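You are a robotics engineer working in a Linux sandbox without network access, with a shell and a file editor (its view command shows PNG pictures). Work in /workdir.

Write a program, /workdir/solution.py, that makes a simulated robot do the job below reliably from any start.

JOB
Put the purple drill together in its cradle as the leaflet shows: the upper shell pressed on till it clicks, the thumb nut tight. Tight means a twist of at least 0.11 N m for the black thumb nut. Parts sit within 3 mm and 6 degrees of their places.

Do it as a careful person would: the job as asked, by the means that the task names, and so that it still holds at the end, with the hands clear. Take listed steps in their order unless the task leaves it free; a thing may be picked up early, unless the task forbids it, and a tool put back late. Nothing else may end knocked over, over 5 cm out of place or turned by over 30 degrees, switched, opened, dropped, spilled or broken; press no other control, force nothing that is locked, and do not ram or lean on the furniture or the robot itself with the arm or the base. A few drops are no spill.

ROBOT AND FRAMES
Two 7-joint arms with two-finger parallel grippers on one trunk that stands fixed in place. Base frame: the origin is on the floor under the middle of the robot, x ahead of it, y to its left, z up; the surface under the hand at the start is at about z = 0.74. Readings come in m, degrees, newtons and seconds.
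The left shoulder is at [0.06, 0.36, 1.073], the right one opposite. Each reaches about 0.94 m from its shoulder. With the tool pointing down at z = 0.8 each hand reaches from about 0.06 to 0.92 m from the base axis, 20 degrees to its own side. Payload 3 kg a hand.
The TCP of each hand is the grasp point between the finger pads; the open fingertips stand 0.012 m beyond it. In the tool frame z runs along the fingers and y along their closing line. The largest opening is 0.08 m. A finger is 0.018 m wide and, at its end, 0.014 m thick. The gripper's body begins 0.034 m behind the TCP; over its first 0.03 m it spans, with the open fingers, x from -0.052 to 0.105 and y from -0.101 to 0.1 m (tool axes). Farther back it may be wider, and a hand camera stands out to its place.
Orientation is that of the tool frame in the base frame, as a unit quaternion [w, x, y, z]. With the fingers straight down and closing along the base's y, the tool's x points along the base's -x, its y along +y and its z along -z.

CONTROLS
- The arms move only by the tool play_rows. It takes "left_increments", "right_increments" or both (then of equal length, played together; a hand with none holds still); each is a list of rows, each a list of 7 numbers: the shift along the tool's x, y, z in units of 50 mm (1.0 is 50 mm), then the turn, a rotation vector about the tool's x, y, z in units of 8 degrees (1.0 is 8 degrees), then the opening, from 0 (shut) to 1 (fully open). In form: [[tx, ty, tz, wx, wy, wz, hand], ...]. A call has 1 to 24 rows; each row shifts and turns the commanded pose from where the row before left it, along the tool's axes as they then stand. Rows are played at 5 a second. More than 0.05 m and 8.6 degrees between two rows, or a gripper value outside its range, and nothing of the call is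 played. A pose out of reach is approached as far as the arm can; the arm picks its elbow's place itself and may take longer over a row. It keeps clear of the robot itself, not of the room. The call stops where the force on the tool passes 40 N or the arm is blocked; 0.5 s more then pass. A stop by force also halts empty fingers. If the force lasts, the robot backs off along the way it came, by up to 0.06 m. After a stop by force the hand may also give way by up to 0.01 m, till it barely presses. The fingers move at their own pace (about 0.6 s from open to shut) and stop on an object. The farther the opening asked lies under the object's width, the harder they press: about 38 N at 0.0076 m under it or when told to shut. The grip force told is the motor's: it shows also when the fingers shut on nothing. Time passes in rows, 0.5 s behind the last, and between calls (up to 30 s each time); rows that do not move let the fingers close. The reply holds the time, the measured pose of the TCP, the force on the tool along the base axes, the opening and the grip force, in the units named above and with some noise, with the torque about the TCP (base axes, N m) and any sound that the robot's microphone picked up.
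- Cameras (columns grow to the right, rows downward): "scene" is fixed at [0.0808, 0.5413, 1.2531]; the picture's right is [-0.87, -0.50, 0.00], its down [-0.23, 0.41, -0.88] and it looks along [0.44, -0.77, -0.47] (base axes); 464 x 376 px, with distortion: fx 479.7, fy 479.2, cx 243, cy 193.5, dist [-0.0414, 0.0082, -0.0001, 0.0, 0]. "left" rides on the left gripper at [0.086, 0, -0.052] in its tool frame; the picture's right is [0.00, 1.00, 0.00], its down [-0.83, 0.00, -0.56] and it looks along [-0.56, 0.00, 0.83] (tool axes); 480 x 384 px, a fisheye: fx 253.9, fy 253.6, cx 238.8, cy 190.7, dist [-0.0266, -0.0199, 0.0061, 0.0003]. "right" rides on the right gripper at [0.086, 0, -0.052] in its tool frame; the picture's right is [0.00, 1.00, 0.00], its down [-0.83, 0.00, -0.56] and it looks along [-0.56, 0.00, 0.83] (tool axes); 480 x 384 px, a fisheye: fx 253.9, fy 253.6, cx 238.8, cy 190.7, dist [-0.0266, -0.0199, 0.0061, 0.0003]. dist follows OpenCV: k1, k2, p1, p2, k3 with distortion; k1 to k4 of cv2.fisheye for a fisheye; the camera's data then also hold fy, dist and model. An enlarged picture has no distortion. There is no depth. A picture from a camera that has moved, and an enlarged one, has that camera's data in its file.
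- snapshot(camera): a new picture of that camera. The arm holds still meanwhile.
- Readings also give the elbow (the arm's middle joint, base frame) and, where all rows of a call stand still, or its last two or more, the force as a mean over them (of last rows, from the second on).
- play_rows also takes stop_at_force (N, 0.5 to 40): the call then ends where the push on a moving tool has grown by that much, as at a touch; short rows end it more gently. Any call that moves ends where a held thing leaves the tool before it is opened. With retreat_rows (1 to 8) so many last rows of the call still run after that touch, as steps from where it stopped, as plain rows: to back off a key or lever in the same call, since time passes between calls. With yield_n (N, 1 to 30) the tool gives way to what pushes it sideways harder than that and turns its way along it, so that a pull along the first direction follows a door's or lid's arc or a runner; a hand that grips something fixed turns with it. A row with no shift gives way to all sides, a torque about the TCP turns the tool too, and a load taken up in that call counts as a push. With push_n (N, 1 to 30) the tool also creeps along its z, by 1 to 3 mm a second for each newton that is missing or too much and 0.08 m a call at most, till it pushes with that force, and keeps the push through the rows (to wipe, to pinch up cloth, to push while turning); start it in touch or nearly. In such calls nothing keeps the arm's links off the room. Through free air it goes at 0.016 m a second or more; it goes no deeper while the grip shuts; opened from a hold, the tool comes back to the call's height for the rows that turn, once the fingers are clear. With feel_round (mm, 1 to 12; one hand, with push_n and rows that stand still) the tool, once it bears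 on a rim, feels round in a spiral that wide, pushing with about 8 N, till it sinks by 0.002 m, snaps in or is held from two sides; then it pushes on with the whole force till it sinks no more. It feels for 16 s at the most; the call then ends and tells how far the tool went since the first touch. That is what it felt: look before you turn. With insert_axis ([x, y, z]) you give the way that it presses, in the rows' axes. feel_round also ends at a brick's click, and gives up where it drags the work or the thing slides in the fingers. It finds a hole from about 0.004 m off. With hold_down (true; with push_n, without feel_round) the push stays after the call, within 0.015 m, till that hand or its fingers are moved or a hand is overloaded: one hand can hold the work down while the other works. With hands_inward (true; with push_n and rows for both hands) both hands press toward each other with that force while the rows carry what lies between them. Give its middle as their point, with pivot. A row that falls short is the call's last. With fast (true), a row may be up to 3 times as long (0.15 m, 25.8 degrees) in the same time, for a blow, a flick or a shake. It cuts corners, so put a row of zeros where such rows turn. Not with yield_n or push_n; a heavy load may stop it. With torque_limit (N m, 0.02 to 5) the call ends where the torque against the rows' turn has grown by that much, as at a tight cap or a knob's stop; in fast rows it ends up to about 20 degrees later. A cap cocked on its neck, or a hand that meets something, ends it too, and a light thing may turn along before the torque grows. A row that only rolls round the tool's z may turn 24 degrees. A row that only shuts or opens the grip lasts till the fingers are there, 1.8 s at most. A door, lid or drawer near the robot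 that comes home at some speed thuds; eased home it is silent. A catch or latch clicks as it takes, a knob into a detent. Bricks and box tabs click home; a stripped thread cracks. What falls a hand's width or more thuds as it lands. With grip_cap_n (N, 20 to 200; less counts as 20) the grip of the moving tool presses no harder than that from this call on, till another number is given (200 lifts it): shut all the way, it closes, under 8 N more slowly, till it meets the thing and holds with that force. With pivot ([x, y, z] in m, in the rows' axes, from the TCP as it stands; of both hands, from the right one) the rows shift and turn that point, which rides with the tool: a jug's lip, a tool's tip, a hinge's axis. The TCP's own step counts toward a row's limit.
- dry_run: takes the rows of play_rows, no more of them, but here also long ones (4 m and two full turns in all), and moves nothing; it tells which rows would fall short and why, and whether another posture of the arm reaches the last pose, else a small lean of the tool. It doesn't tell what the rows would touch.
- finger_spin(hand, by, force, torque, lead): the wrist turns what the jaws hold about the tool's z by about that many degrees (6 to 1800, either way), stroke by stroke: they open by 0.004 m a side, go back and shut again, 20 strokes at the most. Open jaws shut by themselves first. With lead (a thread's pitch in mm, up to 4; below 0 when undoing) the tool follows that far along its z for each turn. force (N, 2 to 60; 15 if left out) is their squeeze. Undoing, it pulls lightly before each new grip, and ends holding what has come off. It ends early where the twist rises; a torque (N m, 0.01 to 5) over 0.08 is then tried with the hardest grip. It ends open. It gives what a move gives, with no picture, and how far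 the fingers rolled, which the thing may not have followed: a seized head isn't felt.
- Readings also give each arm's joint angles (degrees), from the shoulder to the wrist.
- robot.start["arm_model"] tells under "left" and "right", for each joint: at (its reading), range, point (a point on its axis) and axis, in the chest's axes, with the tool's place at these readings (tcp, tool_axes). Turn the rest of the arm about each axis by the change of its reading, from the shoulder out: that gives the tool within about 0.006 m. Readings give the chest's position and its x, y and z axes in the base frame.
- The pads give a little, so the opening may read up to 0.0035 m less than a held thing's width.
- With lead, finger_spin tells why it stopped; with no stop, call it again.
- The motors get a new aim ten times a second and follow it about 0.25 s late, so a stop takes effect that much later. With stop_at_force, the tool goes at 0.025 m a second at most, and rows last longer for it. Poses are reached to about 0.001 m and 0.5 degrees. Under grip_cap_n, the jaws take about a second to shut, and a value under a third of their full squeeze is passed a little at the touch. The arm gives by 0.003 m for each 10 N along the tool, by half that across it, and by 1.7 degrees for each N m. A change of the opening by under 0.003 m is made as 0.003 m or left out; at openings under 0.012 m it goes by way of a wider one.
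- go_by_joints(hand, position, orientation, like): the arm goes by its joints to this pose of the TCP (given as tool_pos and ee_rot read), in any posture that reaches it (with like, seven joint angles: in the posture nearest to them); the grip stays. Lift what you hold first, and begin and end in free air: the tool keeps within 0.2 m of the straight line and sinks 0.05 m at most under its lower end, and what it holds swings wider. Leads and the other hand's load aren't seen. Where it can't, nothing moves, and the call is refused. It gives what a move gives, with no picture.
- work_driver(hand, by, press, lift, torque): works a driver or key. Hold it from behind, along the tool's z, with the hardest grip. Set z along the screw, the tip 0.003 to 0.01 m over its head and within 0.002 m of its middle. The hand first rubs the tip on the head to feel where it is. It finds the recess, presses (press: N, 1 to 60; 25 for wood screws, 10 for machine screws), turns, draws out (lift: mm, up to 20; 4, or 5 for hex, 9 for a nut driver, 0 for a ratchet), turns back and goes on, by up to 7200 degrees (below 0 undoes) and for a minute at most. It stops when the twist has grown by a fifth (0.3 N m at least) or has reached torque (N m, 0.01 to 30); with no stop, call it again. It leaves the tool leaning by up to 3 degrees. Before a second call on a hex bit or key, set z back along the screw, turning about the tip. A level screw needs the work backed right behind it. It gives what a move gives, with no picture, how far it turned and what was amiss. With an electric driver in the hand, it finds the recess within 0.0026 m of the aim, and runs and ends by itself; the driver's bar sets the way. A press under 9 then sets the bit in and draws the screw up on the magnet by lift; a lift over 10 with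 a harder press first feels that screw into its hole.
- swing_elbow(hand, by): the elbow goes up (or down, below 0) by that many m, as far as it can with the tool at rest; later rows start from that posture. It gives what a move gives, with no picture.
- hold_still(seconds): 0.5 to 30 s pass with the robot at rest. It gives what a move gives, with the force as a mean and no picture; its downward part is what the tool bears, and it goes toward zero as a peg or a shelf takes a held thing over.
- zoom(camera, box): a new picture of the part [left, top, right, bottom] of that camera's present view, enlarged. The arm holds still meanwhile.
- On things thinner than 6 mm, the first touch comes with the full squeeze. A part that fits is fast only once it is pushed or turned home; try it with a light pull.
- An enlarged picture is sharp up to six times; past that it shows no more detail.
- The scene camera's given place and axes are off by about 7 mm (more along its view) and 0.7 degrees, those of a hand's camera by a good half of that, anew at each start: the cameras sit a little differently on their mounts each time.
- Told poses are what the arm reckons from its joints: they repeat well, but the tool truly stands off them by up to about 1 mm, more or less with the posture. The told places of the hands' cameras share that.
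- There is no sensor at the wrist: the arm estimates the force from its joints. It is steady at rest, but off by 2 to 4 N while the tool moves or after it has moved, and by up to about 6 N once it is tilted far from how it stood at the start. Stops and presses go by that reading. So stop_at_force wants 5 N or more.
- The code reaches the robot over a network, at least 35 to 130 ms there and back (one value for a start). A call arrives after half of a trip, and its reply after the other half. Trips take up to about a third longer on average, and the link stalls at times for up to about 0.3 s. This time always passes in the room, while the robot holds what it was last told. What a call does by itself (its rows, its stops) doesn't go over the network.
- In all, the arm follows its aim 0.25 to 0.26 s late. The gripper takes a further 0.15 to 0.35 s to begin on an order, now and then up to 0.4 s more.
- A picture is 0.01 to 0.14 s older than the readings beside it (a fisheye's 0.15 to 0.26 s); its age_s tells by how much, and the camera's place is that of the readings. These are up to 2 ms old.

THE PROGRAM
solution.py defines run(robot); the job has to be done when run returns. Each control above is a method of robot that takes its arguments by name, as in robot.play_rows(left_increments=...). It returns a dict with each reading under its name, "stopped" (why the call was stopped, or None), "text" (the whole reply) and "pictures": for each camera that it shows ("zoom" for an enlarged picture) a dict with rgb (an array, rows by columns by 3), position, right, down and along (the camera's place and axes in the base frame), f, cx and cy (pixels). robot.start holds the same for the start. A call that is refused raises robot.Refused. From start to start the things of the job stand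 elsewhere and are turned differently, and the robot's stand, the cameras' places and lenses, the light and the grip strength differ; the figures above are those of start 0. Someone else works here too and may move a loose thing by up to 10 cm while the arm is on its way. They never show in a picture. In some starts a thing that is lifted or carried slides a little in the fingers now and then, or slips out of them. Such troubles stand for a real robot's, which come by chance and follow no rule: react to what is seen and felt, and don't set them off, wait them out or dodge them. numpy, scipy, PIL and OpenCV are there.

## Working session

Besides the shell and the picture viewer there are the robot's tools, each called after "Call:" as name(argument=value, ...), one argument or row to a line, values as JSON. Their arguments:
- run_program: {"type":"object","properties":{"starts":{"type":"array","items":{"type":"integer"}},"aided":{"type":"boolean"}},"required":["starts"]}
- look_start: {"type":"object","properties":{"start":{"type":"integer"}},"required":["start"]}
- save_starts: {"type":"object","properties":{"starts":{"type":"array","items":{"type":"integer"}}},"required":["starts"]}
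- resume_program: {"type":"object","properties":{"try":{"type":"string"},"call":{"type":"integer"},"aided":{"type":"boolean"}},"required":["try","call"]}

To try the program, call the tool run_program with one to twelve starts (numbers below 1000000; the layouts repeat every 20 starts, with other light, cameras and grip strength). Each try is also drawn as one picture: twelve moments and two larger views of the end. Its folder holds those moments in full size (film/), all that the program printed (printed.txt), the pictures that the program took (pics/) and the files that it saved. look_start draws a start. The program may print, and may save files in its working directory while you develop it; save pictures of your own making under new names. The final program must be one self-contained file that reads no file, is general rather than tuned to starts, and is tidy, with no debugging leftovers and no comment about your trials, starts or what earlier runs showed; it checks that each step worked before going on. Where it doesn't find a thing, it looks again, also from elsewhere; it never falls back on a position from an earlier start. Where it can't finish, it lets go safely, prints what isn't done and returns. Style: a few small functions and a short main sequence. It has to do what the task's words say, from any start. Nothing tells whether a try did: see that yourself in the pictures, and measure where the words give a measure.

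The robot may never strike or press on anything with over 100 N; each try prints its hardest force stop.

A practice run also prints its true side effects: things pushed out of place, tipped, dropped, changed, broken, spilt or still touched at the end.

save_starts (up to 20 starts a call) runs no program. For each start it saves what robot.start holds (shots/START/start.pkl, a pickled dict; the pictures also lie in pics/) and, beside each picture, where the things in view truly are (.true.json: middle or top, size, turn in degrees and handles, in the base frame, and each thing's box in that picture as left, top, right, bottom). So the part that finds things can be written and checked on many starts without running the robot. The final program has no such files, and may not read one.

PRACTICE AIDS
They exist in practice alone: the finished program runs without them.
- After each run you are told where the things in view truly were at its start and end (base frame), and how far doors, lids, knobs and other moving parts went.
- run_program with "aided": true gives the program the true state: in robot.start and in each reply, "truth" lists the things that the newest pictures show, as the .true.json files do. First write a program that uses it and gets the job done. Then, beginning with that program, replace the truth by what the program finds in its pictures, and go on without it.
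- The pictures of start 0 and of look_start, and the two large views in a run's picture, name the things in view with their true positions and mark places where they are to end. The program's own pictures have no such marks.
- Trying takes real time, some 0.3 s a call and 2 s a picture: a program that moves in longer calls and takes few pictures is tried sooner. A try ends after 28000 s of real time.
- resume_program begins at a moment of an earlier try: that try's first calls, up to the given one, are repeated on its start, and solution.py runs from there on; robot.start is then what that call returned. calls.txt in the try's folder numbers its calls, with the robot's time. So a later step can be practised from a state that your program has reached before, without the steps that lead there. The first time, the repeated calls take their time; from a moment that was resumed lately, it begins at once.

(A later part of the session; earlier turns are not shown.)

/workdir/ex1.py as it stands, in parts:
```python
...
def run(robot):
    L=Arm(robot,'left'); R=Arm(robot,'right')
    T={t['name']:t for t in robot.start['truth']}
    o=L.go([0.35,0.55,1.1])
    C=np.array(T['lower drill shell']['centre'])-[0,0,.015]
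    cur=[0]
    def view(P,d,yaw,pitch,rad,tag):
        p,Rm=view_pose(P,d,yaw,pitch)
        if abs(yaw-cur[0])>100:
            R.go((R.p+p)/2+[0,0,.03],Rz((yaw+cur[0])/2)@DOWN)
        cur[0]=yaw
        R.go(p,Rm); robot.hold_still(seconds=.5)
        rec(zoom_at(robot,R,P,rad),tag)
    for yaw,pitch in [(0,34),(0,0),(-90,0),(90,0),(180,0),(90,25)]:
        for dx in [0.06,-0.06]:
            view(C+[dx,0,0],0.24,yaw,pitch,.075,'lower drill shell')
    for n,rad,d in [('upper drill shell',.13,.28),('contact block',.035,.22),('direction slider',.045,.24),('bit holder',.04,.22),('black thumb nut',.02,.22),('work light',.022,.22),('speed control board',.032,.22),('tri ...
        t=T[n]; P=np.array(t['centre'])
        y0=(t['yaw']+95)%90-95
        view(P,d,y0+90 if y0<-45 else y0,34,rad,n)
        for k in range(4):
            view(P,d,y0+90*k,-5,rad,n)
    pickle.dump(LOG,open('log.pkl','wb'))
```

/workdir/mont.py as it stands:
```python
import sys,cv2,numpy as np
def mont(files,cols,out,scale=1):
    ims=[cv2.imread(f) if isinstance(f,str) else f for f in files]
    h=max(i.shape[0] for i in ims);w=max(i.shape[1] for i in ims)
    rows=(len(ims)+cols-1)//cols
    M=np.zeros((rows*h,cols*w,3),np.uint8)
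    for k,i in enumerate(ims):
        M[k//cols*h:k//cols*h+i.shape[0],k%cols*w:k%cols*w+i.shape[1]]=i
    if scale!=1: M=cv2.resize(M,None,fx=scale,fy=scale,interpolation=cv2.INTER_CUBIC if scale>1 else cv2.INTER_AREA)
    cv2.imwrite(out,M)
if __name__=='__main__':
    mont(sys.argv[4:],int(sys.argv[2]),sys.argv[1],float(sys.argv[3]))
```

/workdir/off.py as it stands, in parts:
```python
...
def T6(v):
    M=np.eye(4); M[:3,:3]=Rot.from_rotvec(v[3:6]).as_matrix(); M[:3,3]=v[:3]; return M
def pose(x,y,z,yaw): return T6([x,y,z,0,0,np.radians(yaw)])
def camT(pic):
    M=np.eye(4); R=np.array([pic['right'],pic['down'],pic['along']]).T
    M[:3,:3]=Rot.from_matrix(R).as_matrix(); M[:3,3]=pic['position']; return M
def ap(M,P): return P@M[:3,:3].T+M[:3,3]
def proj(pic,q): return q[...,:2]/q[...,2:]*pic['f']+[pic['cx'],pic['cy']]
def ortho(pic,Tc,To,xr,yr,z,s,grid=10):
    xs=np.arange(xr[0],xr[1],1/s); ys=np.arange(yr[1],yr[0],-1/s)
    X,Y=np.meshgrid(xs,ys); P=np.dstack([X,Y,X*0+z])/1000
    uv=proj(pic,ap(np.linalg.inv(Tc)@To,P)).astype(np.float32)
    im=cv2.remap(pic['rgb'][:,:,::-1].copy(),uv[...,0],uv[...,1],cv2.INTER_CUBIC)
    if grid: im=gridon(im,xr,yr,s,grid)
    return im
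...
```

View /workdir/tmp/a.png

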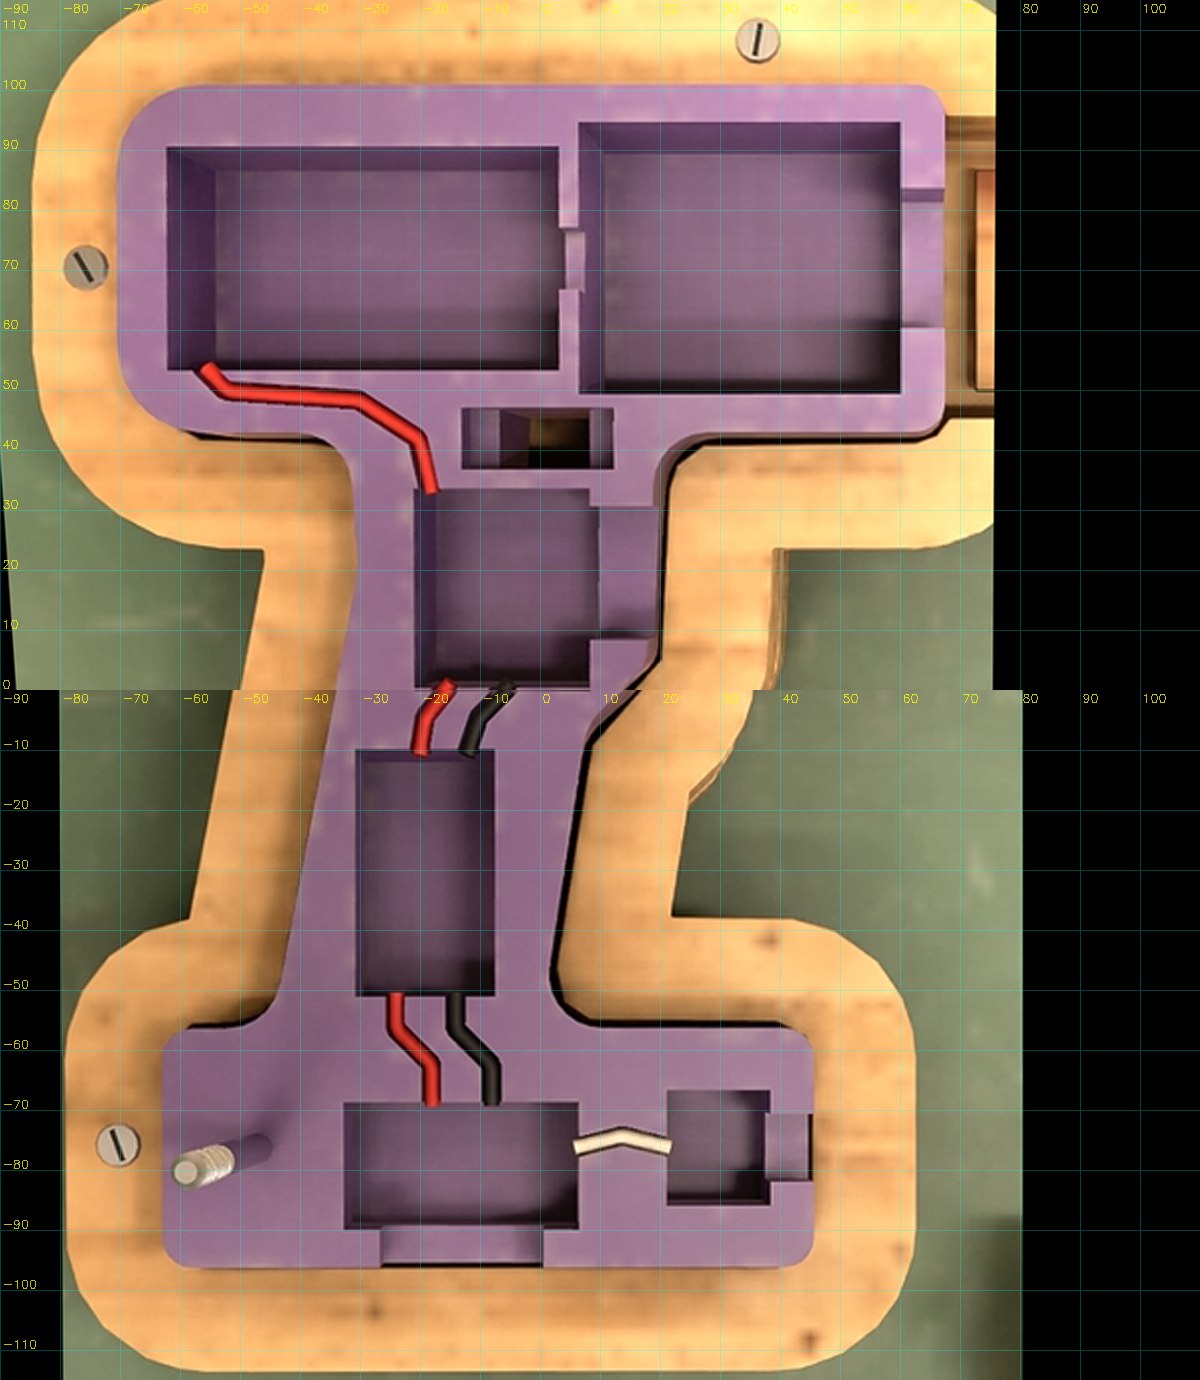

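```bash
cd /workdir; cat >> off.py <<'E'

from scipy.spatial import ConvexHull
from scipy.optimize import least_squares
from scipy.ndimage import map_coordinates
def box(x0,x1,y0,y1,z0,z1): return np.array([[x,y,z] for x in (x0,x1) for y in (y0,y1) for z in (z0,z1)],float)
def rodx(x0,x1,r0,r1,z,n=32):
    a=np.arange(n)*2*np.pi/n
    return np.vstack([np.c_[a*0+x,r*np.cos(a),z+r*np.sin(a)] for x,r in ((x0,r0),(x1,r1))])
def circ(x,y,z,r,n=32):
    a=np.arange(n)*2*np.pi/n; return np.c_[x+r*np.cos(a),y+r*np.sin(a),a*0+z]
def rodz(x,y,r,z0,z1,n=32): return np.vstack([circ(x,y,z0,r,n),circ(x,y,z1,r,n)])
def rect(x0,x1,y0,y1,z): return np.array([[x0,y0,z],[x1,y0,z],[x1,y1,z],[x0,y1,z],[x0,y0,z]],float)
def loop(P): return np.vstack([P,P[:1]])
def topo(solids,lines):
    E=[];N=[];planes=[];o=0
    for s in solids:
        h=ConvexHull(s); planes.append(h.equations)
        for f,(sim,nb) in enumerate(zip(h.simplices,h.neighbors)):
            for k in range(3):
                if nb[k]>f and h.equations[f,:3]@h.equations[nb[k],:3]<.9999:
                    E.append((o+sim[(k+1)%3],o+sim[(k+2)%3])); N.append((h.equations[f,:3],h.equations[nb[k],:3]))
        o+=len(s)
    for l in lines:
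        for i in range(len(l)-1): E.append((o+i,o+i+1)); N.append(((0,0,1),(0,0,1.001)))
        o+=len(l)
    return np.array(E),np.array(N,float),planes
def samples(solids,lines,eye,ds=1.5):
    V=np.vstack(solids+lines); E,N,planes=topo(solids,lines)
    d=eye-V[E[:,0]]; f=np.einsum('nkj,nj->nk',N,d)>0; c=(N[:,0]*N[:,1]).sum(1)
    keep=(f[:,0]!=f[:,1])|(f.all(1)&((c<.9)|(c>1.0005)))
    I=[];T=[]
    for e in E[keep]:
        l=np.linalg.norm(V[e[0]]-V[e[1]]); n=max(1,int(l/ds)); m=1.2/l if l>6 else 0
        for t in (np.arange(n)+.5)/n: I.append(e); T.append(m+t*(1-2*m))
    I=np.array(I);T=np.array(T)[:,None]; P=V[I[:,0]]*(1-T)+V[I[:,1]]*T
    ok=np.ones(len(P),bool)
    for q in planes:
        a=P@q[:,:3].T+q[:,3]+.05; b=eye@q[:,:3].T+q[:,3]+.05
        with np.errstate(all='ignore'): t=a/(a-b)
        lo=np.where((a>0)&(b<0),t,0).max(1); hi=np.where((a<0)&(b>0),t,1).min(1)
        ok&=~((lo<hi)&~((a>0)&(b>0)).any(1))
    return I[ok],T[ok]
def measure(img,uv,nrm,sig):
    R=int(np.ceil(3*sig))+2; s=np.arange(-R,R+.01,.5); tan=nrm[:,::-1]*[1,-1]
    pr=0
    for k in (-1.5,0,1.5):
        g=(uv[:,None]+s[None,:,None]*nrm[:,None]+k*tan[:,None]).astype(np.float32)
        pr=pr+cv2.remap(img,g[...,0],g[...,1],cv2.INTER_LINEAR,borderMode=cv2.BORDER_REPLICATE)/3
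    G=np.linalg.norm(pr[:,3:]-pr[:,:-3],axis=2); sm=(s[3:]+s[:-3])/2
    pk=(G[:,1:-1]>=G[:,2:])&(G[:,1:-1]>G[:,:-2])
    sc=np.where(pk,G[:,1:-1]**2/(G[:,1:-1]**2+20**2)*np.exp(-.5*(sm[1:-1]/sig)**2),0)
    j=sc.argmax(1); i=np.arange(len(j)); a,b,c=G[i,j],G[i,j+1],G[i,j+2]
    off=sm[j+1]+.25*(a-c)/np.minimum(a-2*b+c,-1e-6)
    return np.clip(off,-R,R),sc[i,j]
def ba(pics,model,par,fixed,To,he,free_he=False,sigs=(10,8,6,4,3,2,1.5,1.2,1.2),obj_sd=(3e-3,3e-3,1e-3,.002,.002,.03),img_sd=(4e-4,6e-4),out=None,par_sd=1.5):
    names=[k for k in par if k not in fixed]; n=len(names); m=len(pics)
    x=np.zeros(12+6*m+n); imgs=[cv2.GaussianBlur(p['rgb'].astype(np.float32),(0,0),.7) for p in pics]
    sd=np.r_[obj_sd,([4e-3]*3+[8e-3]*3) if free_he else [1e-7]*6,np.tile([img_sd[0]]*3+[img_sd[1]]*3,m),[par_sd]*n]
    def mod(x):
        d=dict(par)
        for k,v in zip(names,x[12+6*m:]): d[k]=d[k]+v
        return d,model(type('P',(),d))
    def M(x,i): return np.linalg.inv(camT(pics[i])@T6(he+x[6:12])@T6(x[12+6*i:18+6*i]))@To@T6(x[:6])
    for sig in sigs:
        so,li=mod(x)[1]; V=np.vstack(so+li); D=[]
        for i,p in enumerate(pics):
            Mi=M(x,i); I,T=samples(so,li,np.linalg.inv(Mi)[:3,3]*1000)
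            A,B=V[I[:,0]]/1000,V[I[:,1]]/1000; P=A*(1-T)+B*T; uv=proj(p,ap(Mi,P)); t=proj(p,ap(Mi,P+(B-A)*.01))-uv
            nrm=t[:,::-1]*[1,-1]/np.linalg.norm(t,axis=1)[:,None]
            ok=(uv>5).all(1)&(uv<np.array(p['rgb'].shape[1::-1])-5).all(1)
            off,w=measure(imgs[i],uv[ok],nrm[ok],sig)
            D.append((I[ok],T[ok],uv[ok]+off[:,None]*nrm[ok],nrm[ok],np.sqrt(w),uv[ok],off))
        def res(x):
            so,li=mod(x)[1]; V=np.vstack(so+li)/1000
            return np.concatenate([((proj(pics[i],ap(M(x,i),V[I[:,0]]*(1-T)+V[I[:,1]]*T))-tg)*nr).sum(1)*w/1.5 for i,(I,T,tg,nr,w,_,_) in enumerate(D)]+[x/sd])
        for _ in range(2):
            r=res(x); J=np.array([(res(x+np.eye(len(x))[k]*sd[k]*1e-3)-r)*1e3 for k in range(len(x))]).T
            x=x-sd*np.linalg.lstsq(J,r,rcond=None)[0]
    d=mod(x)[0]
    print('par',{k:round(float(v),2) for k,v in d.items()})
    Tn=To@T6(x[:6]); print('pose',np.round(Tn[:3,3]*1000,2),np.round(Rot.from_matrix(Tn[:3,:3]).as_euler('xyz',degrees=True),2))
    if free_he: print('he',list(np.round(he+x[6:12],5)))
    print('img mm',np.round(x[12:12+6*m].reshape(m,6)[:,:3].std(0)*1000,2),'rms px',[round(float(np.sqrt((d_[4]**2*d_[6]**2).sum()/(d_[4]**2).sum())),2) for d_ in D])
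    if out:
        ims=[]
        for p,d_ in zip(pics,D):
            im=p['rgb'][:,:,::-1].copy()
            for u,w in zip(d_[5],d_[4]): cv2.circle(im,(int(round(u[0])),int(round(u[1]))),1,(0,255,0) if w>.5 else (0,0,255),-1)
            ims.append(im)
        mont(ims,min(len(ims),4 if len(ims)!=5 else 5),out,.8)
    return d,Tn,he+x[6:12],[camT(pics[i])@T6(he+x[6:12])@T6(x[12+6*i:18+6*i]) for i in range(m)]
E
cat > m1.py <<'E'
from off import *
par=dict(mx0=-61,mx1=4.4,my0=51.3,my1=88.3,gx0=7.7,gx1=61.4,gy0=47.1,gy1=92.3,sx0=-12,sx1=13.5,sy0=34.6,sy1=44.8,tx0=-19.6,tx1=9.5,ty0=-1.7,ty1=31.3,
 bx0=-29.6,bx1=-6.3,by0=-53.2,by1=-12.2,cx0=-31.5,cx1=7.5,cy0=-92,cy1=-71,lx0=22.4,lx1=39.5,ly0=-88,ly1=-68.9,top=98.5,left=-69,right=69,neck=40.7,f1=-58.5,f0=-98.5,fl=-61.6,fr=46.7,ux=-46.1,uy=-78.5,ur=2.5,uh=50)
def model(p):
    seg=lambda *a: np.array([[a[0],a[1],0],[a[2],a[3],0]],float)
    li=[rect(p.mx0,p.mx1,p.my0,p.my1,0),rect(p.gx0,p.gx1,p.gy0,p.gy1,0)[[2,3,0,1]],rect(p.sx0,p.sx1,p.sy0,p.sy1,0),rect(p.tx0,p.tx1,p.ty0,p.ty1,0)[[2,3,0,1]],rect(p.bx0,p.bx1,p.by0,p.by1,0),rect(p.cx0,p.cx1,p.cy0,p.cy1,0)[[1,2,3,0]],rect(p.lx0,p.lx1,p.ly0,p.ly1,0)[[2,3,0,1]],
     seg(-54,p.top,62,p.top),seg(p.left,56,p.left,84),seg(p.right,46,p.right,57),seg(p.right,82,p.right,92),seg(30,p.neck,62,p.neck),seg(-54,p.neck,-38,p.neck),seg(12,p.f1,40,p.f1),seg(-54,p.f0,-27,p.f0),seg(3,p.f0,40,p.f0),seg(p.fl,-92,p.fl,-65),seg(p.fr,-72,p.fr,-64),seg(p.fr,-93,p.fr,-85),
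     seg(p.gx1,48,p.gx1,57),seg(p.gx1,82,p.gx1,91),seg(p.tx1,-1,p.tx1,6),seg(-31,p.cy0,-26,p.cy0),seg(2,p.cy0,7,p.cy0)]
    return [rodz(p.ux,p.uy,p.ur,0,p.uh)],li
if __name__=='__main__':
    L=pickle.load(open('runs/004_start2/log.pkl','rb'))
    pics=[o['pictures']['zoom'] for t,o in L[:12]]
    d,T,he,C=ba(pics,model,par,list(par),pose(.621,-.003,.777,-90),np.zeros(6),True,obj_sd=(3e-3,3e-3,2e-3,.002,.002,.01),img_sd=(1e-4,1e-4),sigs=(12,10,8,6,4,3))
    d,T,he,C=ba(pics,model,par,['top','right'],T,he,True,out='tmp/a.png',sigs=(3,2,1.5,1.2,1.2))
    L=pickle.load(open('runs/003_start0/log.pkl','rb'))
    pics=[o['pictures']['zoom'] for t,o in L if t!='leaf']
    d,T,he,C=ba(pics,model,d,list(par),pose(.621,-.153,.777,-90),np.zeros(6),True,obj_sd=(3e-3,3e-3,2e-3,.002,.002,.01),img_sd=(1e-4,1e-4),sigs=(12,10,8,6,4,3))
    d,T,he,C=ba(pics,model,d,['top','right'],T,he,True,sigs=(3,2,1.5,1.2,1.2))
E
time python3 m1.py
```

```text
par {'mx0': -61.0, 'mx1': 4.4, 'my0': 51.3, 'my1': 88.3, 'gx0': 7.7, 'gx1': 61.4, 'gy0': 47.1, 'gy1': 92.3, 'sx0': -12.0, 'sx1': 13.5, 'sy0': 34.6, 'sy1': 44.8, 'tx0': -19.6, 'tx1': 9.5, 'ty0': -1.7, 'ty1': 31.3, 'bx0': -29.6, 'bx1': -6.3, 'by0': -53.2, 'by1': -12.2, 'cx0': -31.5, 'cx1': 7.5, 'cy0': -92.0, 'cy1': -71.0, 'lx0': 22.4, 'lx1': 39.5, 'ly0': -88.0, 'ly1': -68.9, 'top': 98.5, 'left': -69.0, 'right': 69.0, 'neck': 40.7, 'f1': -58.5, 'f0': -98.5, 'fl': -61.6, 'fr': 46.7, 'ux': -46.1, 'uy': -78.5, 'ur': 2.5, 'uh': 50.0}
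pose [620.83  -2.4  778.53] [ 5.000e-02  3.000e-02 -9.008e+01]
he [np.float64(-0.00058), np.float64(-0.0014), np.float64(-0.00215), np.float64(0.00406), np.float64(-0.00085), np.float64(0.00169)]
img mm [0.11 0.08 0.07] rms px [0.67, 0.77, 0.55, 0.83, 0.62, 0.83, 0.61, 0.67, 2.43, 0.85, 0.62, 0.93]
par {'mx0': -60.68, 'mx1': 4.58, 'my0': 50.86, 'my1': 88.15, 'gx0': 7.91, 'gx1': 61.61, 'gy0': 46.87, 'gy1': 92.16, 'sx0': -11.66, 'sx1': 13.61, 'sy0': 34.36, 'sy1': 44.66, 'tx0': -19.67, 'tx1': 9.59, 'ty0': -2.13, 'ty1': 31.15, 'bx0': -29.67, 'bx1': -6.37, 'by0': -53.12, 'by1': -11.86, 'cx0': -31.68, 'cx1': 7.56, 'cy0': -92.15, 'cy1': -70.83, 'lx0': 22.36, 'lx1': 39.5, 'ly0': -88.15, 'ly1': -68.83, 'top': 98.5, 'left': -69.07, 'right': 69.0, 'neck': 40.51, 'f1': -58.42, 'f0': -98.49, 'fl': -62.04, 'fr': 47.02, 'ux': -46.03, 'uy': -78.45, 'ur': 2.45, 'uh': 49.37}
pose [620.85  -2.37 778.55] [ 6.000e-02  4.000e-02 -9.004e+01]
he [np.float64(-0.00055), np.float64(-0.00157), np.float64(-0.00227), np.float64(0.00356), np.float64(-0.00094), np.float64(0.00152)]
img mm [0.11 0.08 0.13] rms px [0.18, 0.35, 0.18, 0.24, 0.17, 0.27, 0.16, 0.28, 0.16, 0.25, 0.23, 0.38]
par {'mx0': -60.68, 'mx1': 4.58, 'my0': 50.86, 'my1': 88.15, 'gx0': 7.91, 'gx1': 61.61, 'gy0': 46.87, 'gy1': 92.16, 'sx0': -11.66, 'sx1': 13.61, 'sy0': 34.36, 'sy1': 44.66, 'tx0': -19.67, 'tx1': 9.59, 'ty0': -2.13, 'ty1': 31.15, 'bx0': -29.67, 'bx1': -6.37, 'by0': -53.12, 'by1': -11.86, 'cx0': -31.68, 'cx1': 7.56, 'cy0': -92.15, 'cy1': -70.83, 'lx0': 22.36, 'lx1': 39.5, 'ly0': -88.15, 'ly1': -68.83, 'top': 98.5, 'left': -69.07, 'right': 69.0, 'neck': 40.51, 'f1': -58.42, 'f0': -98.49, 'fl': -62.04, 'fr': 47.02, 'ux': -46.03, 'uy': -78.45, 'ur': 2.45, 'uh': 49.37}
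pose [ 620.31 -152.56  778.24] [ 6.000e-02 -1.800e-01 -8.996e+01]
he [np.float64(0.00062), np.float64(-0.0013), np.float64(0.0047), np.float64(0.00214), np.float64(0.001), np.float64(0.00077)]
img mm [0.13 0.08 0.07] rms px [0.35, 0.46, 0.85, 0.3, 0.39, 0.81, 0.3, 0.48, 0.8, 0.28, 0.4, 0.5, 0.36, 0.51, 0.74]
par {'mx0': -60.7, 'mx1': 4.56, 'my0': 50.84, 'my1': 88.11, 'gx0': 7.92, 'gx1': 61.61, 'gy0': 46.83, 'gy1': 92.11, 'sx0': -11.69, 'sx1': 13.57, 'sy0': 34.35, 'sy1': 44.6, 'tx0': -19.68, 'tx1': 9.54, 'ty0': -2.12, 'ty1': 31.11, 'bx0': -29.68, 'bx1': -6.4, 'by0': -53.15, 'by1': -11.89, 'cx0': -31.67, 'cx1': 7.57, 'cy0': -92.19, 'cy1': -70.89, 'lx0': 22.38, 'lx1': 39.5, 'ly0': -88.16, 'ly1': -68.88, 'top': 98.5, 'left': -69.1, 'right': 69.0, 'neck': 40.44, 'f1': -58.46, 'f0': -98.54, 'fl': -62.09, 'fr': 47.0, 'ux': -45.98, 'uy': -78.52, 'ur': 2.46, 'uh': 49.31}
pose [ 620.33 -152.53  778.32] [ 4.0e-02 -1.6e-01 -9.0e+01]
he [np.float64(0.00069), np.float64(-0.00146), np.float64(0.00471), np.float64(0.00139), np.float64(0.0008), np.float64(0.00157)]
img mm [0.14 0.1  0.21] rms px [0.18, 0.18, 0.41, 0.18, 0.18, 0.28, 0.16, 0.2, 0.27, 0.17, 0.17, 0.23, 0.22, 0.24, 0.28]
real	0m16.803s
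user	0m21.714s
sys	0m0.367s
```

View /workdir/tmp/a.png

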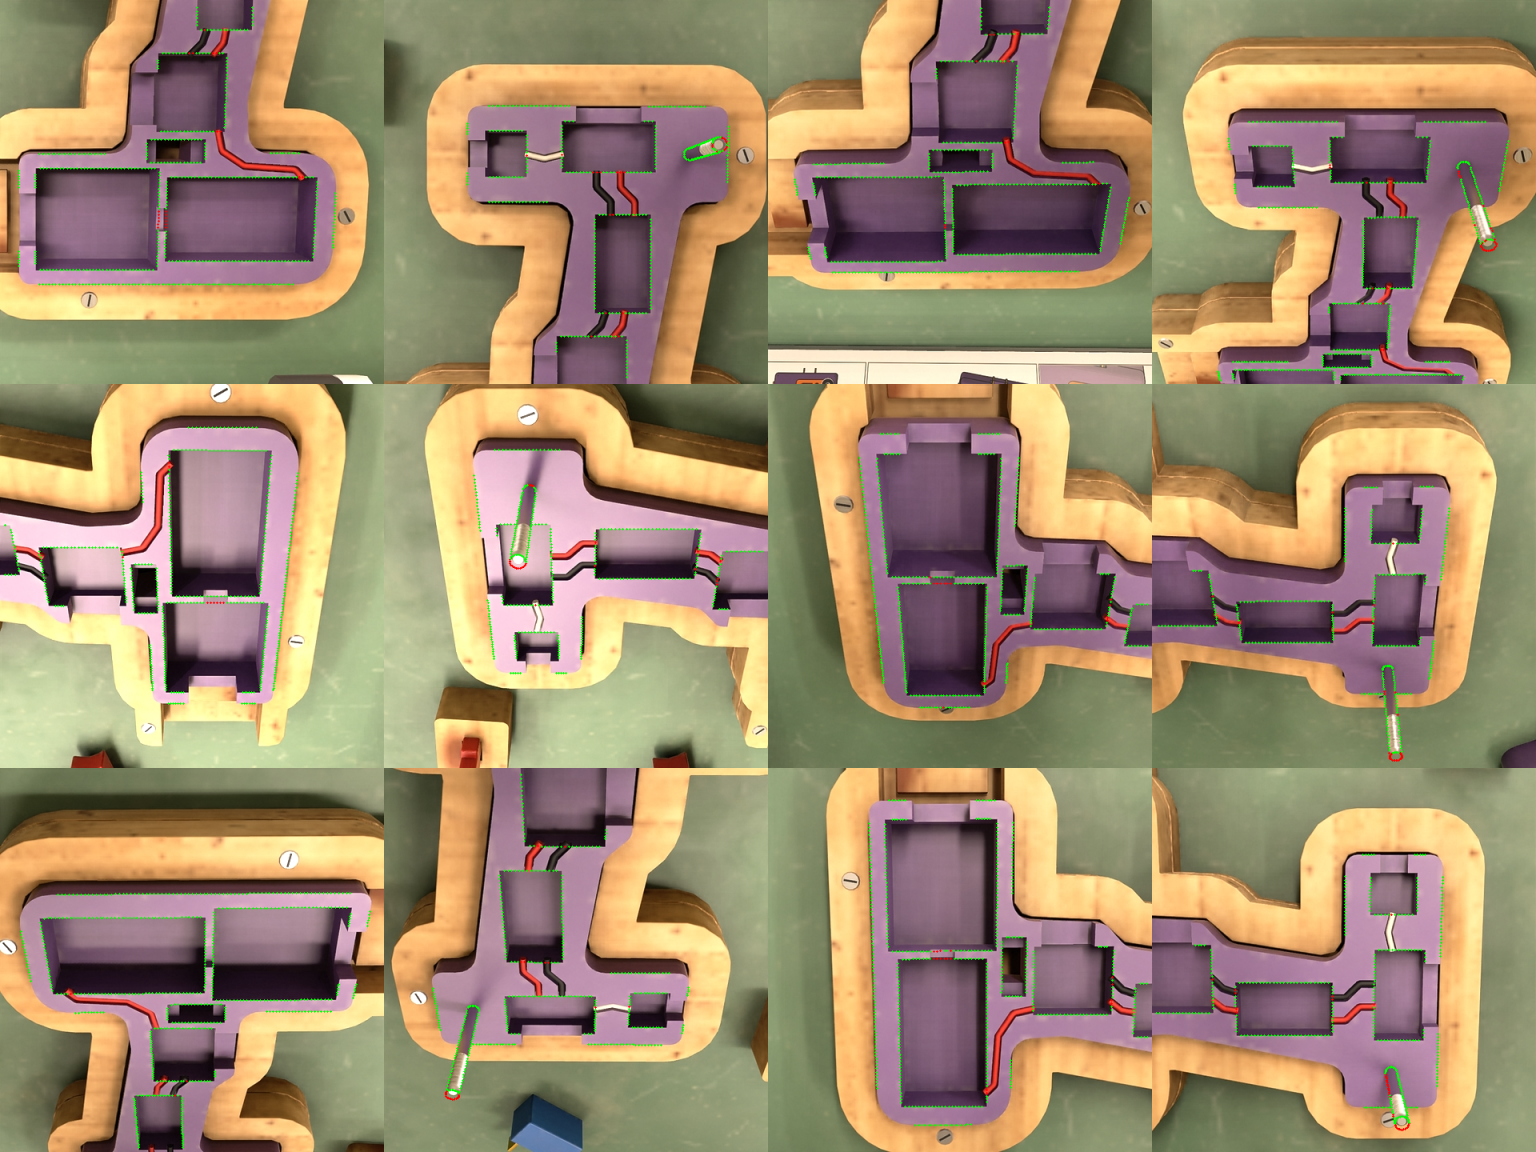

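```bash
cd /workdir; cat > m2.py <<'E'
from off import *
L=pickle.load(open('runs/004_start2/log.pkl','rb'))
he=np.array([-0.00055,-0.00157,-0.00227,0.00356,-0.00094,0.00152])
TR={'drill motor':(.656,-.266,100),'drill gearbox':(.738,-.334,84),'trigger switch':(.626,-.175,104),'speed control board':(.617,-.411,101),'contact block':(.423,.02,-128),'work light':(.462,-.339,165),'direction slider':(.501,-.124,-95),'bit holder':(.538,-.219,-9),'upper drill shell':(.471,.232,117),'black thumb nut':(.494,-.29,-60)}
def pics(n): return [o['pictures']['zoom'] for t,o in L if t==n]
def T0(n): return pose(TR[n][0],TR[n][1]+.0005,.7403,TR[n][2])
if __name__=='__main__':
    def o(n,k,xr,yr,z,s): p=pics(n)[k]; return ortho(p,camT(p)@T6(he),T0(n),xr,yr,z,s)
    a=o('drill gearbox',0,(-75,75),(-30,30),22,7); b=o('drill motor',0,(-40,40),(-25,25),18,7); c=o('bit holder',0,(-35,35),(-12,12),12,7); d=o('trigger switch',0,(-35,35),(-18,18),19,7)
    e=o('upper drill shell',4,(-75,75),(-105,105),24,5)
    M=np.zeros((1050,1800,3),np.uint8)
    def put(i,x,y): M[y:y+i.shape[0],x:x+i.shape[1]]=i
    put(a,0,0);put(b,0,430);put(c,560,430);put(d,560,620);put(e,1050,0)
    cv2.imwrite('tmp/a.png',M)
E
python3 m2.py
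```

```text
(no output)
```

View /workdir/tmp/a.png

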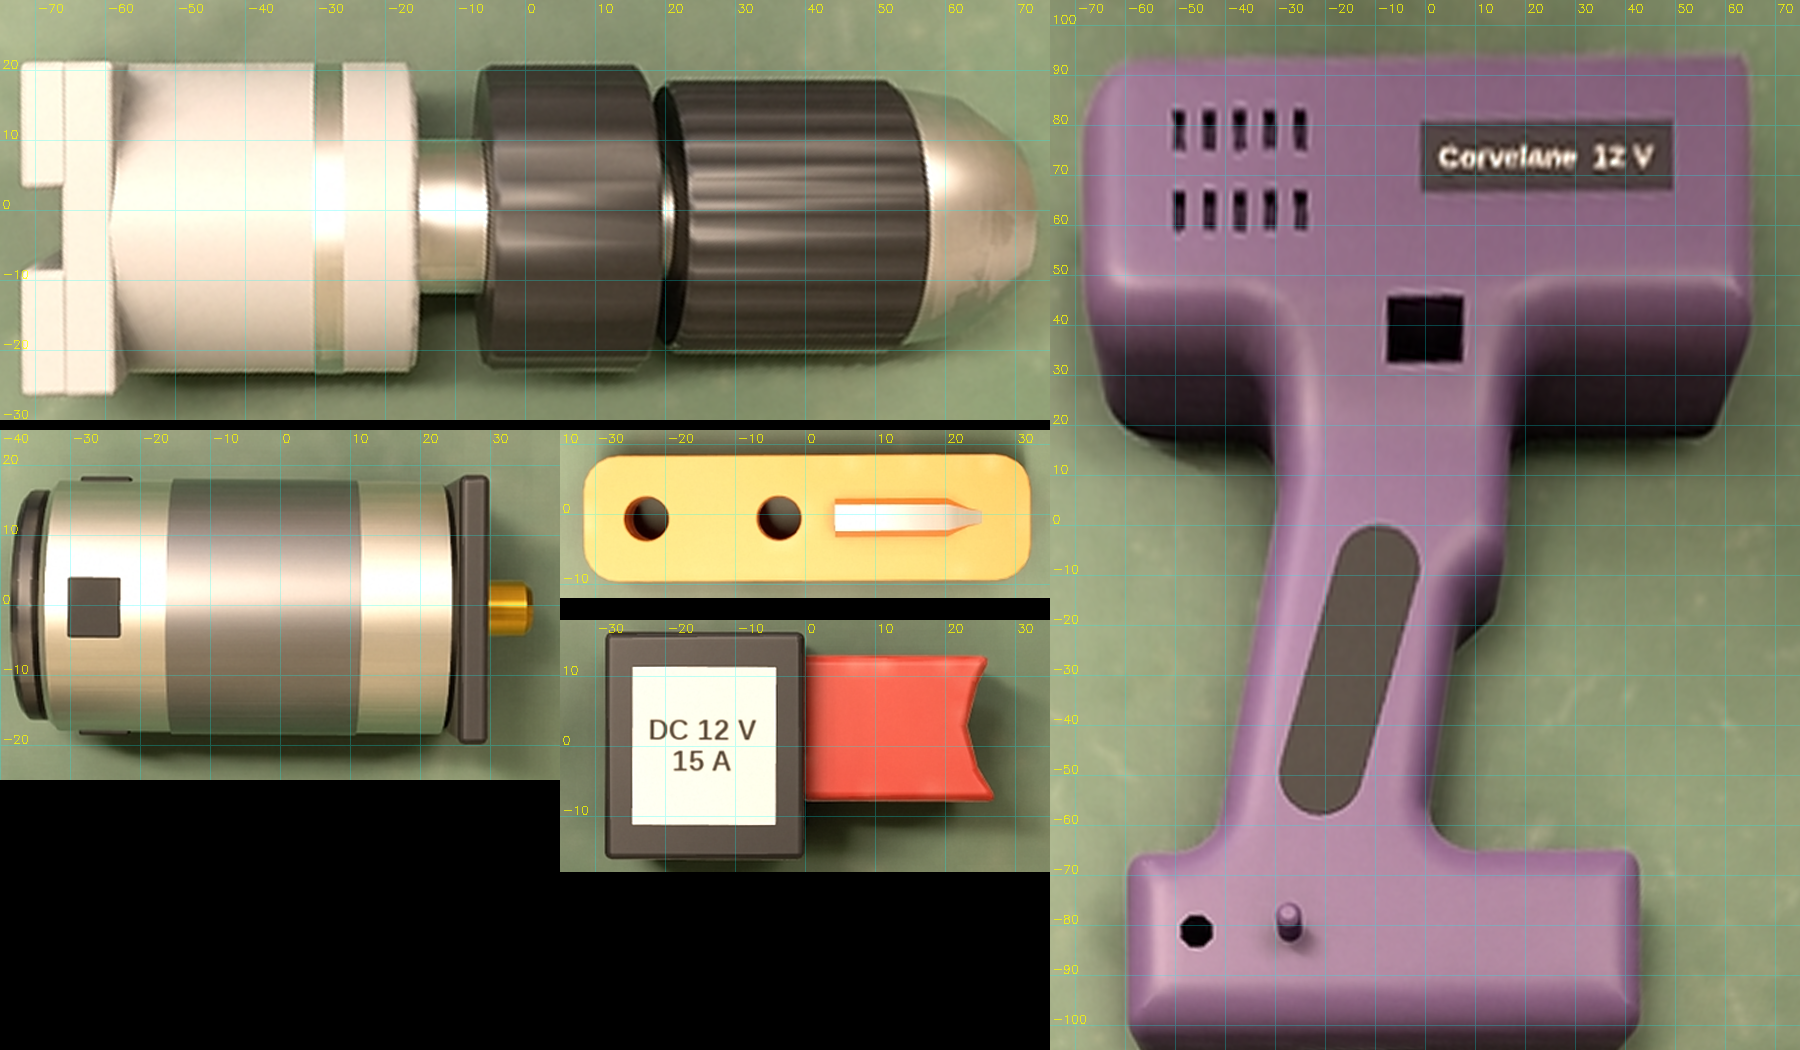

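```bash
cd /workdir; cat > m3.py <<'E'
from m2 import *
import sys
def gear(p): return [box(p.x0,p.x1,-p.w,-p.s,0,2*p.w),box(p.x0,p.x1,p.s,p.w,0,2*p.w),box(p.x1,p.x2,-p.w,p.w,0,2*p.w),rodx(p.x2,p.x3,p.r1,p.r1,p.zc),rodx(p.x3,p.x4,p.r2,p.r2,p.zc),rodx(p.x4,p.x5,p.r3,p.r3,p.zc),rodx(p.x6,p.x7,p.r4,p.r4,p.zc),rodx(p.x7,p.x8,p.r5,p.r6,p.zc),rodx(p.b0,p.b1,p.r1+.2,p.r1+.2,p.zc)],[]
def motor(p): return [box(p.x2,p.x3,-p.w,p.w,0,2*p.w),rodx(p.x0,p.x1,p.r0,p.r0,18),rodx(p.x1,p.x2,p.r1,p.r1,18),rodx(p.b0,p.b1,p.r1+.2,p.r1+.2,18),rodx(p.x3,p.x4,p.r2,p.r2,18)],[rect(p.v0,p.v1,-p.v,p.v,p.vz)]
def trig(p): return [box(-p.a,p.a,-p.b,p.b,0,p.h),box(p.a,p.x1,p.y0,p.y1,p.z0,p.z1)],[rect(-p.la,p.la,-p.lb,p.lb,p.h+.1)]
def board(p): return [box(-p.a,p.a,-p.b,p.b,0,p.h)]+[box(-p.fa,p.fa,k*p.pi-p.t,k*p.pi+p.t,p.h,p.H) for k in range(-4,5)],[]
def cont(p): return [box(-p.a,p.a,-p.b,p.b,0,p.h)]+[box(s*p.x-p.t,s*p.x+p.t,p.y,-p.b,p.z0,p.z1) for s in(-1,1)],[]
def light(p): return [box(-p.a,p.a,-p.b,p.b,0,p.h),box(p.a,p.x,-p.c,p.c,p.z0,p.z1)],[]
def slid(p): return [box(-p.a,p.a,-p.b,p.b,p.z0,p.H),box(-p.w,p.w,-p.b,p.b,p.z0,p.z1),box(-p.sa,p.sa,-p.sb,p.sb,0,p.z0)],[]
def rr(a,b,r,z):
    return np.vstack([np.c_[sx*(a-r)+r*np.cos(t),sy*(b-r)+r*np.sin(t),t*0+z] for k,(sx,sy) in enumerate([(1,1),(-1,1),(-1,-1),(1,-1)]) for t in [np.radians(np.linspace(0,90,6)+90*k)]])
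def hold(p): return [np.vstack([rr(p.a,p.b,p.r,0),rr(p.a,p.b,p.r,p.h)])],[loop(circ(p.h1,0,p.h,p.hr)),loop(circ(p.h2,0,p.h,p.hr)),rect(p.b0,p.b1,-p.bw,p.bw,p.h)[[2,3,0,1]]]
def nut(p): return [rodz(0,0,p.r,p.z0,p.h)],[loop(circ(0,0,p.h,p.hr))]
J=[('drill gearbox',gear,dict(x0=-68.5,x1=-62.5,x2=-56,x3=-16,x4=-7,x5=16,x6=19.5,x7=54,x8=68.5,w=22,s=5.5,r1=22,r2=11,r3=21.5,r4=19,r5=18,r6=11,b0=-30,b1=-26,zc=22),['x0'],(0,0)),
('drill motor',motor,dict(x0=-36,x1=-32,x2=24,x3=28,x4=35.5,w=18,r0=16.5,r1=18,r2=3.8,b0=-15,b1=11,v0=-28,v1=-21,v=4,vz=36),['x3'],(0,0)),
('trigger switch',trig,dict(a=14,b=16,h=24,x1=39,y0=-8,y1=13,z0=5,z1=19,la=10,lb=11),[],(-14,0)),
('speed control board',board,dict(a=11,b=20,h=12,fa=10.3,pi=4.6,t=1,H=22),[],(0,0)),
('contact block',cont,dict(a=19,b=10,h=22,x=10,t=.9,y=-25,z0=5,z1=17),[],(0,7.5)),
('work light',light,dict(a=8,b=9,h=20,x=18,c=5,z0=5,z1=15),[],(-5,0)),
('direction slider',slid,dict(a=7,b=4.5,H=56,w=12,z0=24,z1=34,sa=25,sb=20),[],(0,0)),
('bit holder',hold,dict(a=32,b=9,r=5,h=12,h1=-23,h2=-4,hr=3.1,b0=4,b1=20,bw=2.6),[],(0,0)),
('black thumb nut',nut,dict(r=11,z0=3,h=18,hr=3.5),[],(0,0))]
for k,(n,f,par,fx,o) in enumerate(J):
    print('==',n); T=T0(n)@pose(o[0]/1000,o[1]/1000,0,0)
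    d,T,_,_=ba(pics(n),f,par,fx,T,he,sigs=(8,6,4,3,2,2,1.5),obj_sd=(2e-3,2e-3,2e-4,.002,.002,.01),img_sd=(2e-4,3e-4),out=f'tmp/p{k}.png',par_sd=1)
mont([f'tmp/p{k}.png' for k in (0,1,6,7,8)],1,'tmp/a.png',.8)
E
python3 m3.py
```

```text
== drill gearbox
par {'x0': -68.5, 'x1': -63.11, 'x2': -56.65, 'x3': -16.46, 'x4': -6.41, 'x5': 15.63, 'x6': 19.56, 'x7': 51.56, 'x8': 68.5, 'w': 21.77, 's': 5.29, 'r1': 21.99, 'r2': 10.93, 'r3': 21.49, 'r4': 19.06, 'r5': 18.9, 'r6': 11.31, 'b0': -30.38, 'b1': -26.22, 'zc': 21.49}
pose [ 738.9  -333.28  740.01] [-6.000e-02 -1.000e-01  8.429e+01]
img mm [0.1  0.15 0.13] rms px [0.57, 0.57, 0.59, 0.54, 0.66]
== drill motor
par {'x0': -35.36, 'x1': -31.39, 'x2': 24.18, 'x3': 28.0, 'x4': 35.29, 'w': 17.8, 'r0': 16.28, 'r1': 17.94, 'r2': 3.91, 'b0': -14.78, 'b1': 11.32, 'v0': -27.77, 'v1': -20.68, 'v': 4.06, 'vz': 35.75}
pose [ 656.27 -265.96  739.89] [-4.000e-02 -2.000e-02  9.958e+01]
img mm [0.06 0.15 0.19] rms px [0.68, 0.8, 0.59, 0.84, 0.64]
== trigger switch
par {'a': 13.74, 'b': 15.8, 'h': 23.34, 'x1': 38.63, 'y0': -8.06, 'y1': 12.89, 'z0': 5.36, 'z1': 17.77, 'la': 10.03, 'lb': 11.04}
pose [ 629.24 -188.45  740.25] [-4.0000e-02  9.0000e-02  1.0386e+02]
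img mm [0.11 0.09 0.06] rms px [0.9, 0.6, 0.68, 0.61, 0.76]
== speed control board
par {'a': 10.41, 'b': 19.57, 'h': 14.05, 'fa': 9.89, 'pi': 4.48, 't': 1.05, 'H': 22.48}
pose [ 617.19 -410.29  739.74] [ 6.0000e-02 -9.0000e-02  1.0147e+02]
img mm [0.08 0.3  0.26] rms px [0.7, 0.7, 0.5, 0.71, 1.41]
== contact block
par {'a': 18.83, 'b': 9.92, 'h': 21.17, 'x': 10.04, 't': 0.77, 'y': -24.83, 'z0': 5.37, 'z1': 15.4}
pose [429.17  15.31 740.21] [-8.0000e-02  0.0000e+00 -1.2834e+02]
img mm [0.09 0.2  0.1 ] rms px [0.75, 0.87, 0.54, 0.8, 0.45]
== work light
par {'a': 8.0, 'b': 9.01, 'h': 18.61, 'x': 17.83, 'c': 4.95, 'z0': 5.51, 'z1': 13.6}
pose [ 467.11 -339.85  740.36] [-6.0000e-02  8.0000e-02  1.6448e+02]
img mm [0.11 0.07 0.05] rms px [0.73, 0.63, 0.56, 0.59, 0.66]
== direction slider
par {'a': 6.87, 'b': 4.47, 'H': 54.49, 'w': 11.84, 'z0': 23.78, 'z1': 33.33, 'sa': 24.93, 'sb': 19.94}
pose [ 501.67 -123.51  740.05] [ 9.000e-02  2.000e-02 -9.511e+01]
img mm [0.09 0.04 0.05] rms px [0.42, 0.66, 0.65, 0.66, 0.62]
== bit holder
par {'a': 31.98, 'b': 9.01, 'r': 5.0, 'h': 11.69, 'h1': -23.0, 'h2': -3.99, 'hr': 3.19, 'b0': 3.98, 'b1': 20.0, 'bw': 1.88}
pose [ 537.97 -219.07  739.96] [ 0.07 -0.06 -8.74]
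img mm [0.09 0.14 0.05] rms px [0.21, 0.19, 0.26, 0.17, 0.3]
== black thumb nut
par {'r': 11.04, 'z0': 5.3, 'h': 17.35, 'hr': 3.67}
pose [ 494.05 -289.6   740.37] [-1.000e-02 -0.000e+00 -6.011e+01]
img mm [0.04 0.1  0.02] rms px [0.63, 0.82, 0.94, 0.76, 0.83]
```

View /workdir/tmp/a.png

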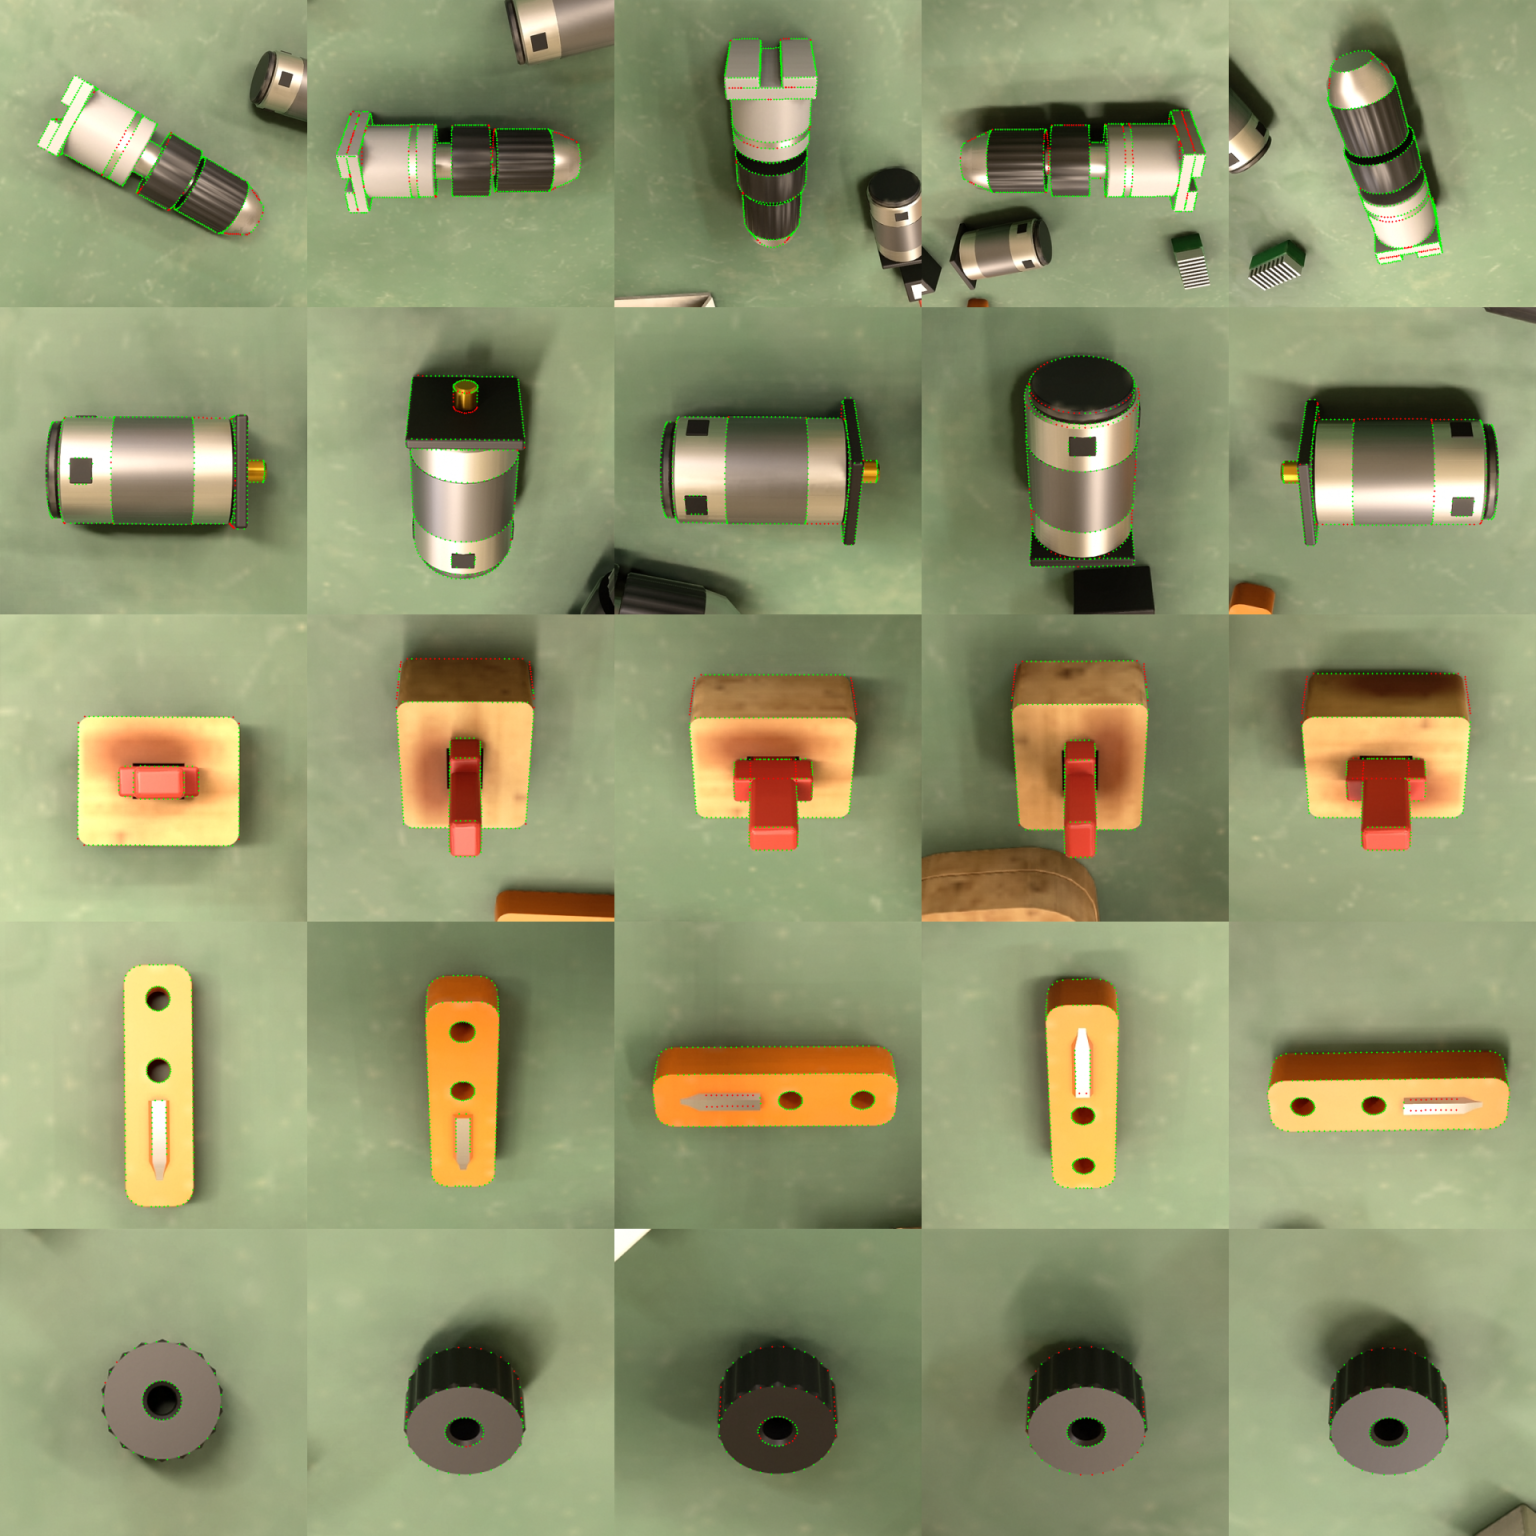

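```bash
cd /workdir; cat > m4.py <<'E'
from m2 import *
def oval(x0,y0,x1,y1,r,z):
    a0=np.arctan2(y1-y0,x1-x0); t=np.linspace(-np.pi/2,np.pi/2,10)
    return loop(np.vstack([np.c_[x1+r*np.cos(a0+t),y1+r*np.sin(a0+t),t*0+z],np.c_[x0-r*np.cos(a0+t),y0-r*np.sin(a0+t),t*0+z]]))
def up(p):
    li=[rect(p.lx0,p.lx1,p.ly0,p.ly1,p.zh),rect(p.sx0,p.sx1,p.sy0,p.sy1,p.zs),oval(p.ox0,p.oy0,p.ox1,p.oy1,p.orr,p.zo),loop(circ(p.hx,p.hy,p.zf,p.hr,8))]
    li+=[rect(p.vx+k*p.vp-p.vw,p.vx+k*p.vp+p.vw,y-p.vl,y+p.vl,p.zh) for k in range(5) for y in (p.vy0,p.vy1)]
    return [rodz(p.px,p.py,p.pr,p.zf,p.pz,16)],li
if __name__=='__main__':
    n='upper drill shell'
    def o(k,z): p=pics(n)[k]; return ortho(p,camT(p)@T6(he),T0(n),(-75,75),(-105,105),z,3)
    mont([o(k,z) for z in (22,26) for k in (1,2,3,4)],4,'tmp/a.png')
E
python3 m4.py
```

```text
(no output)
```

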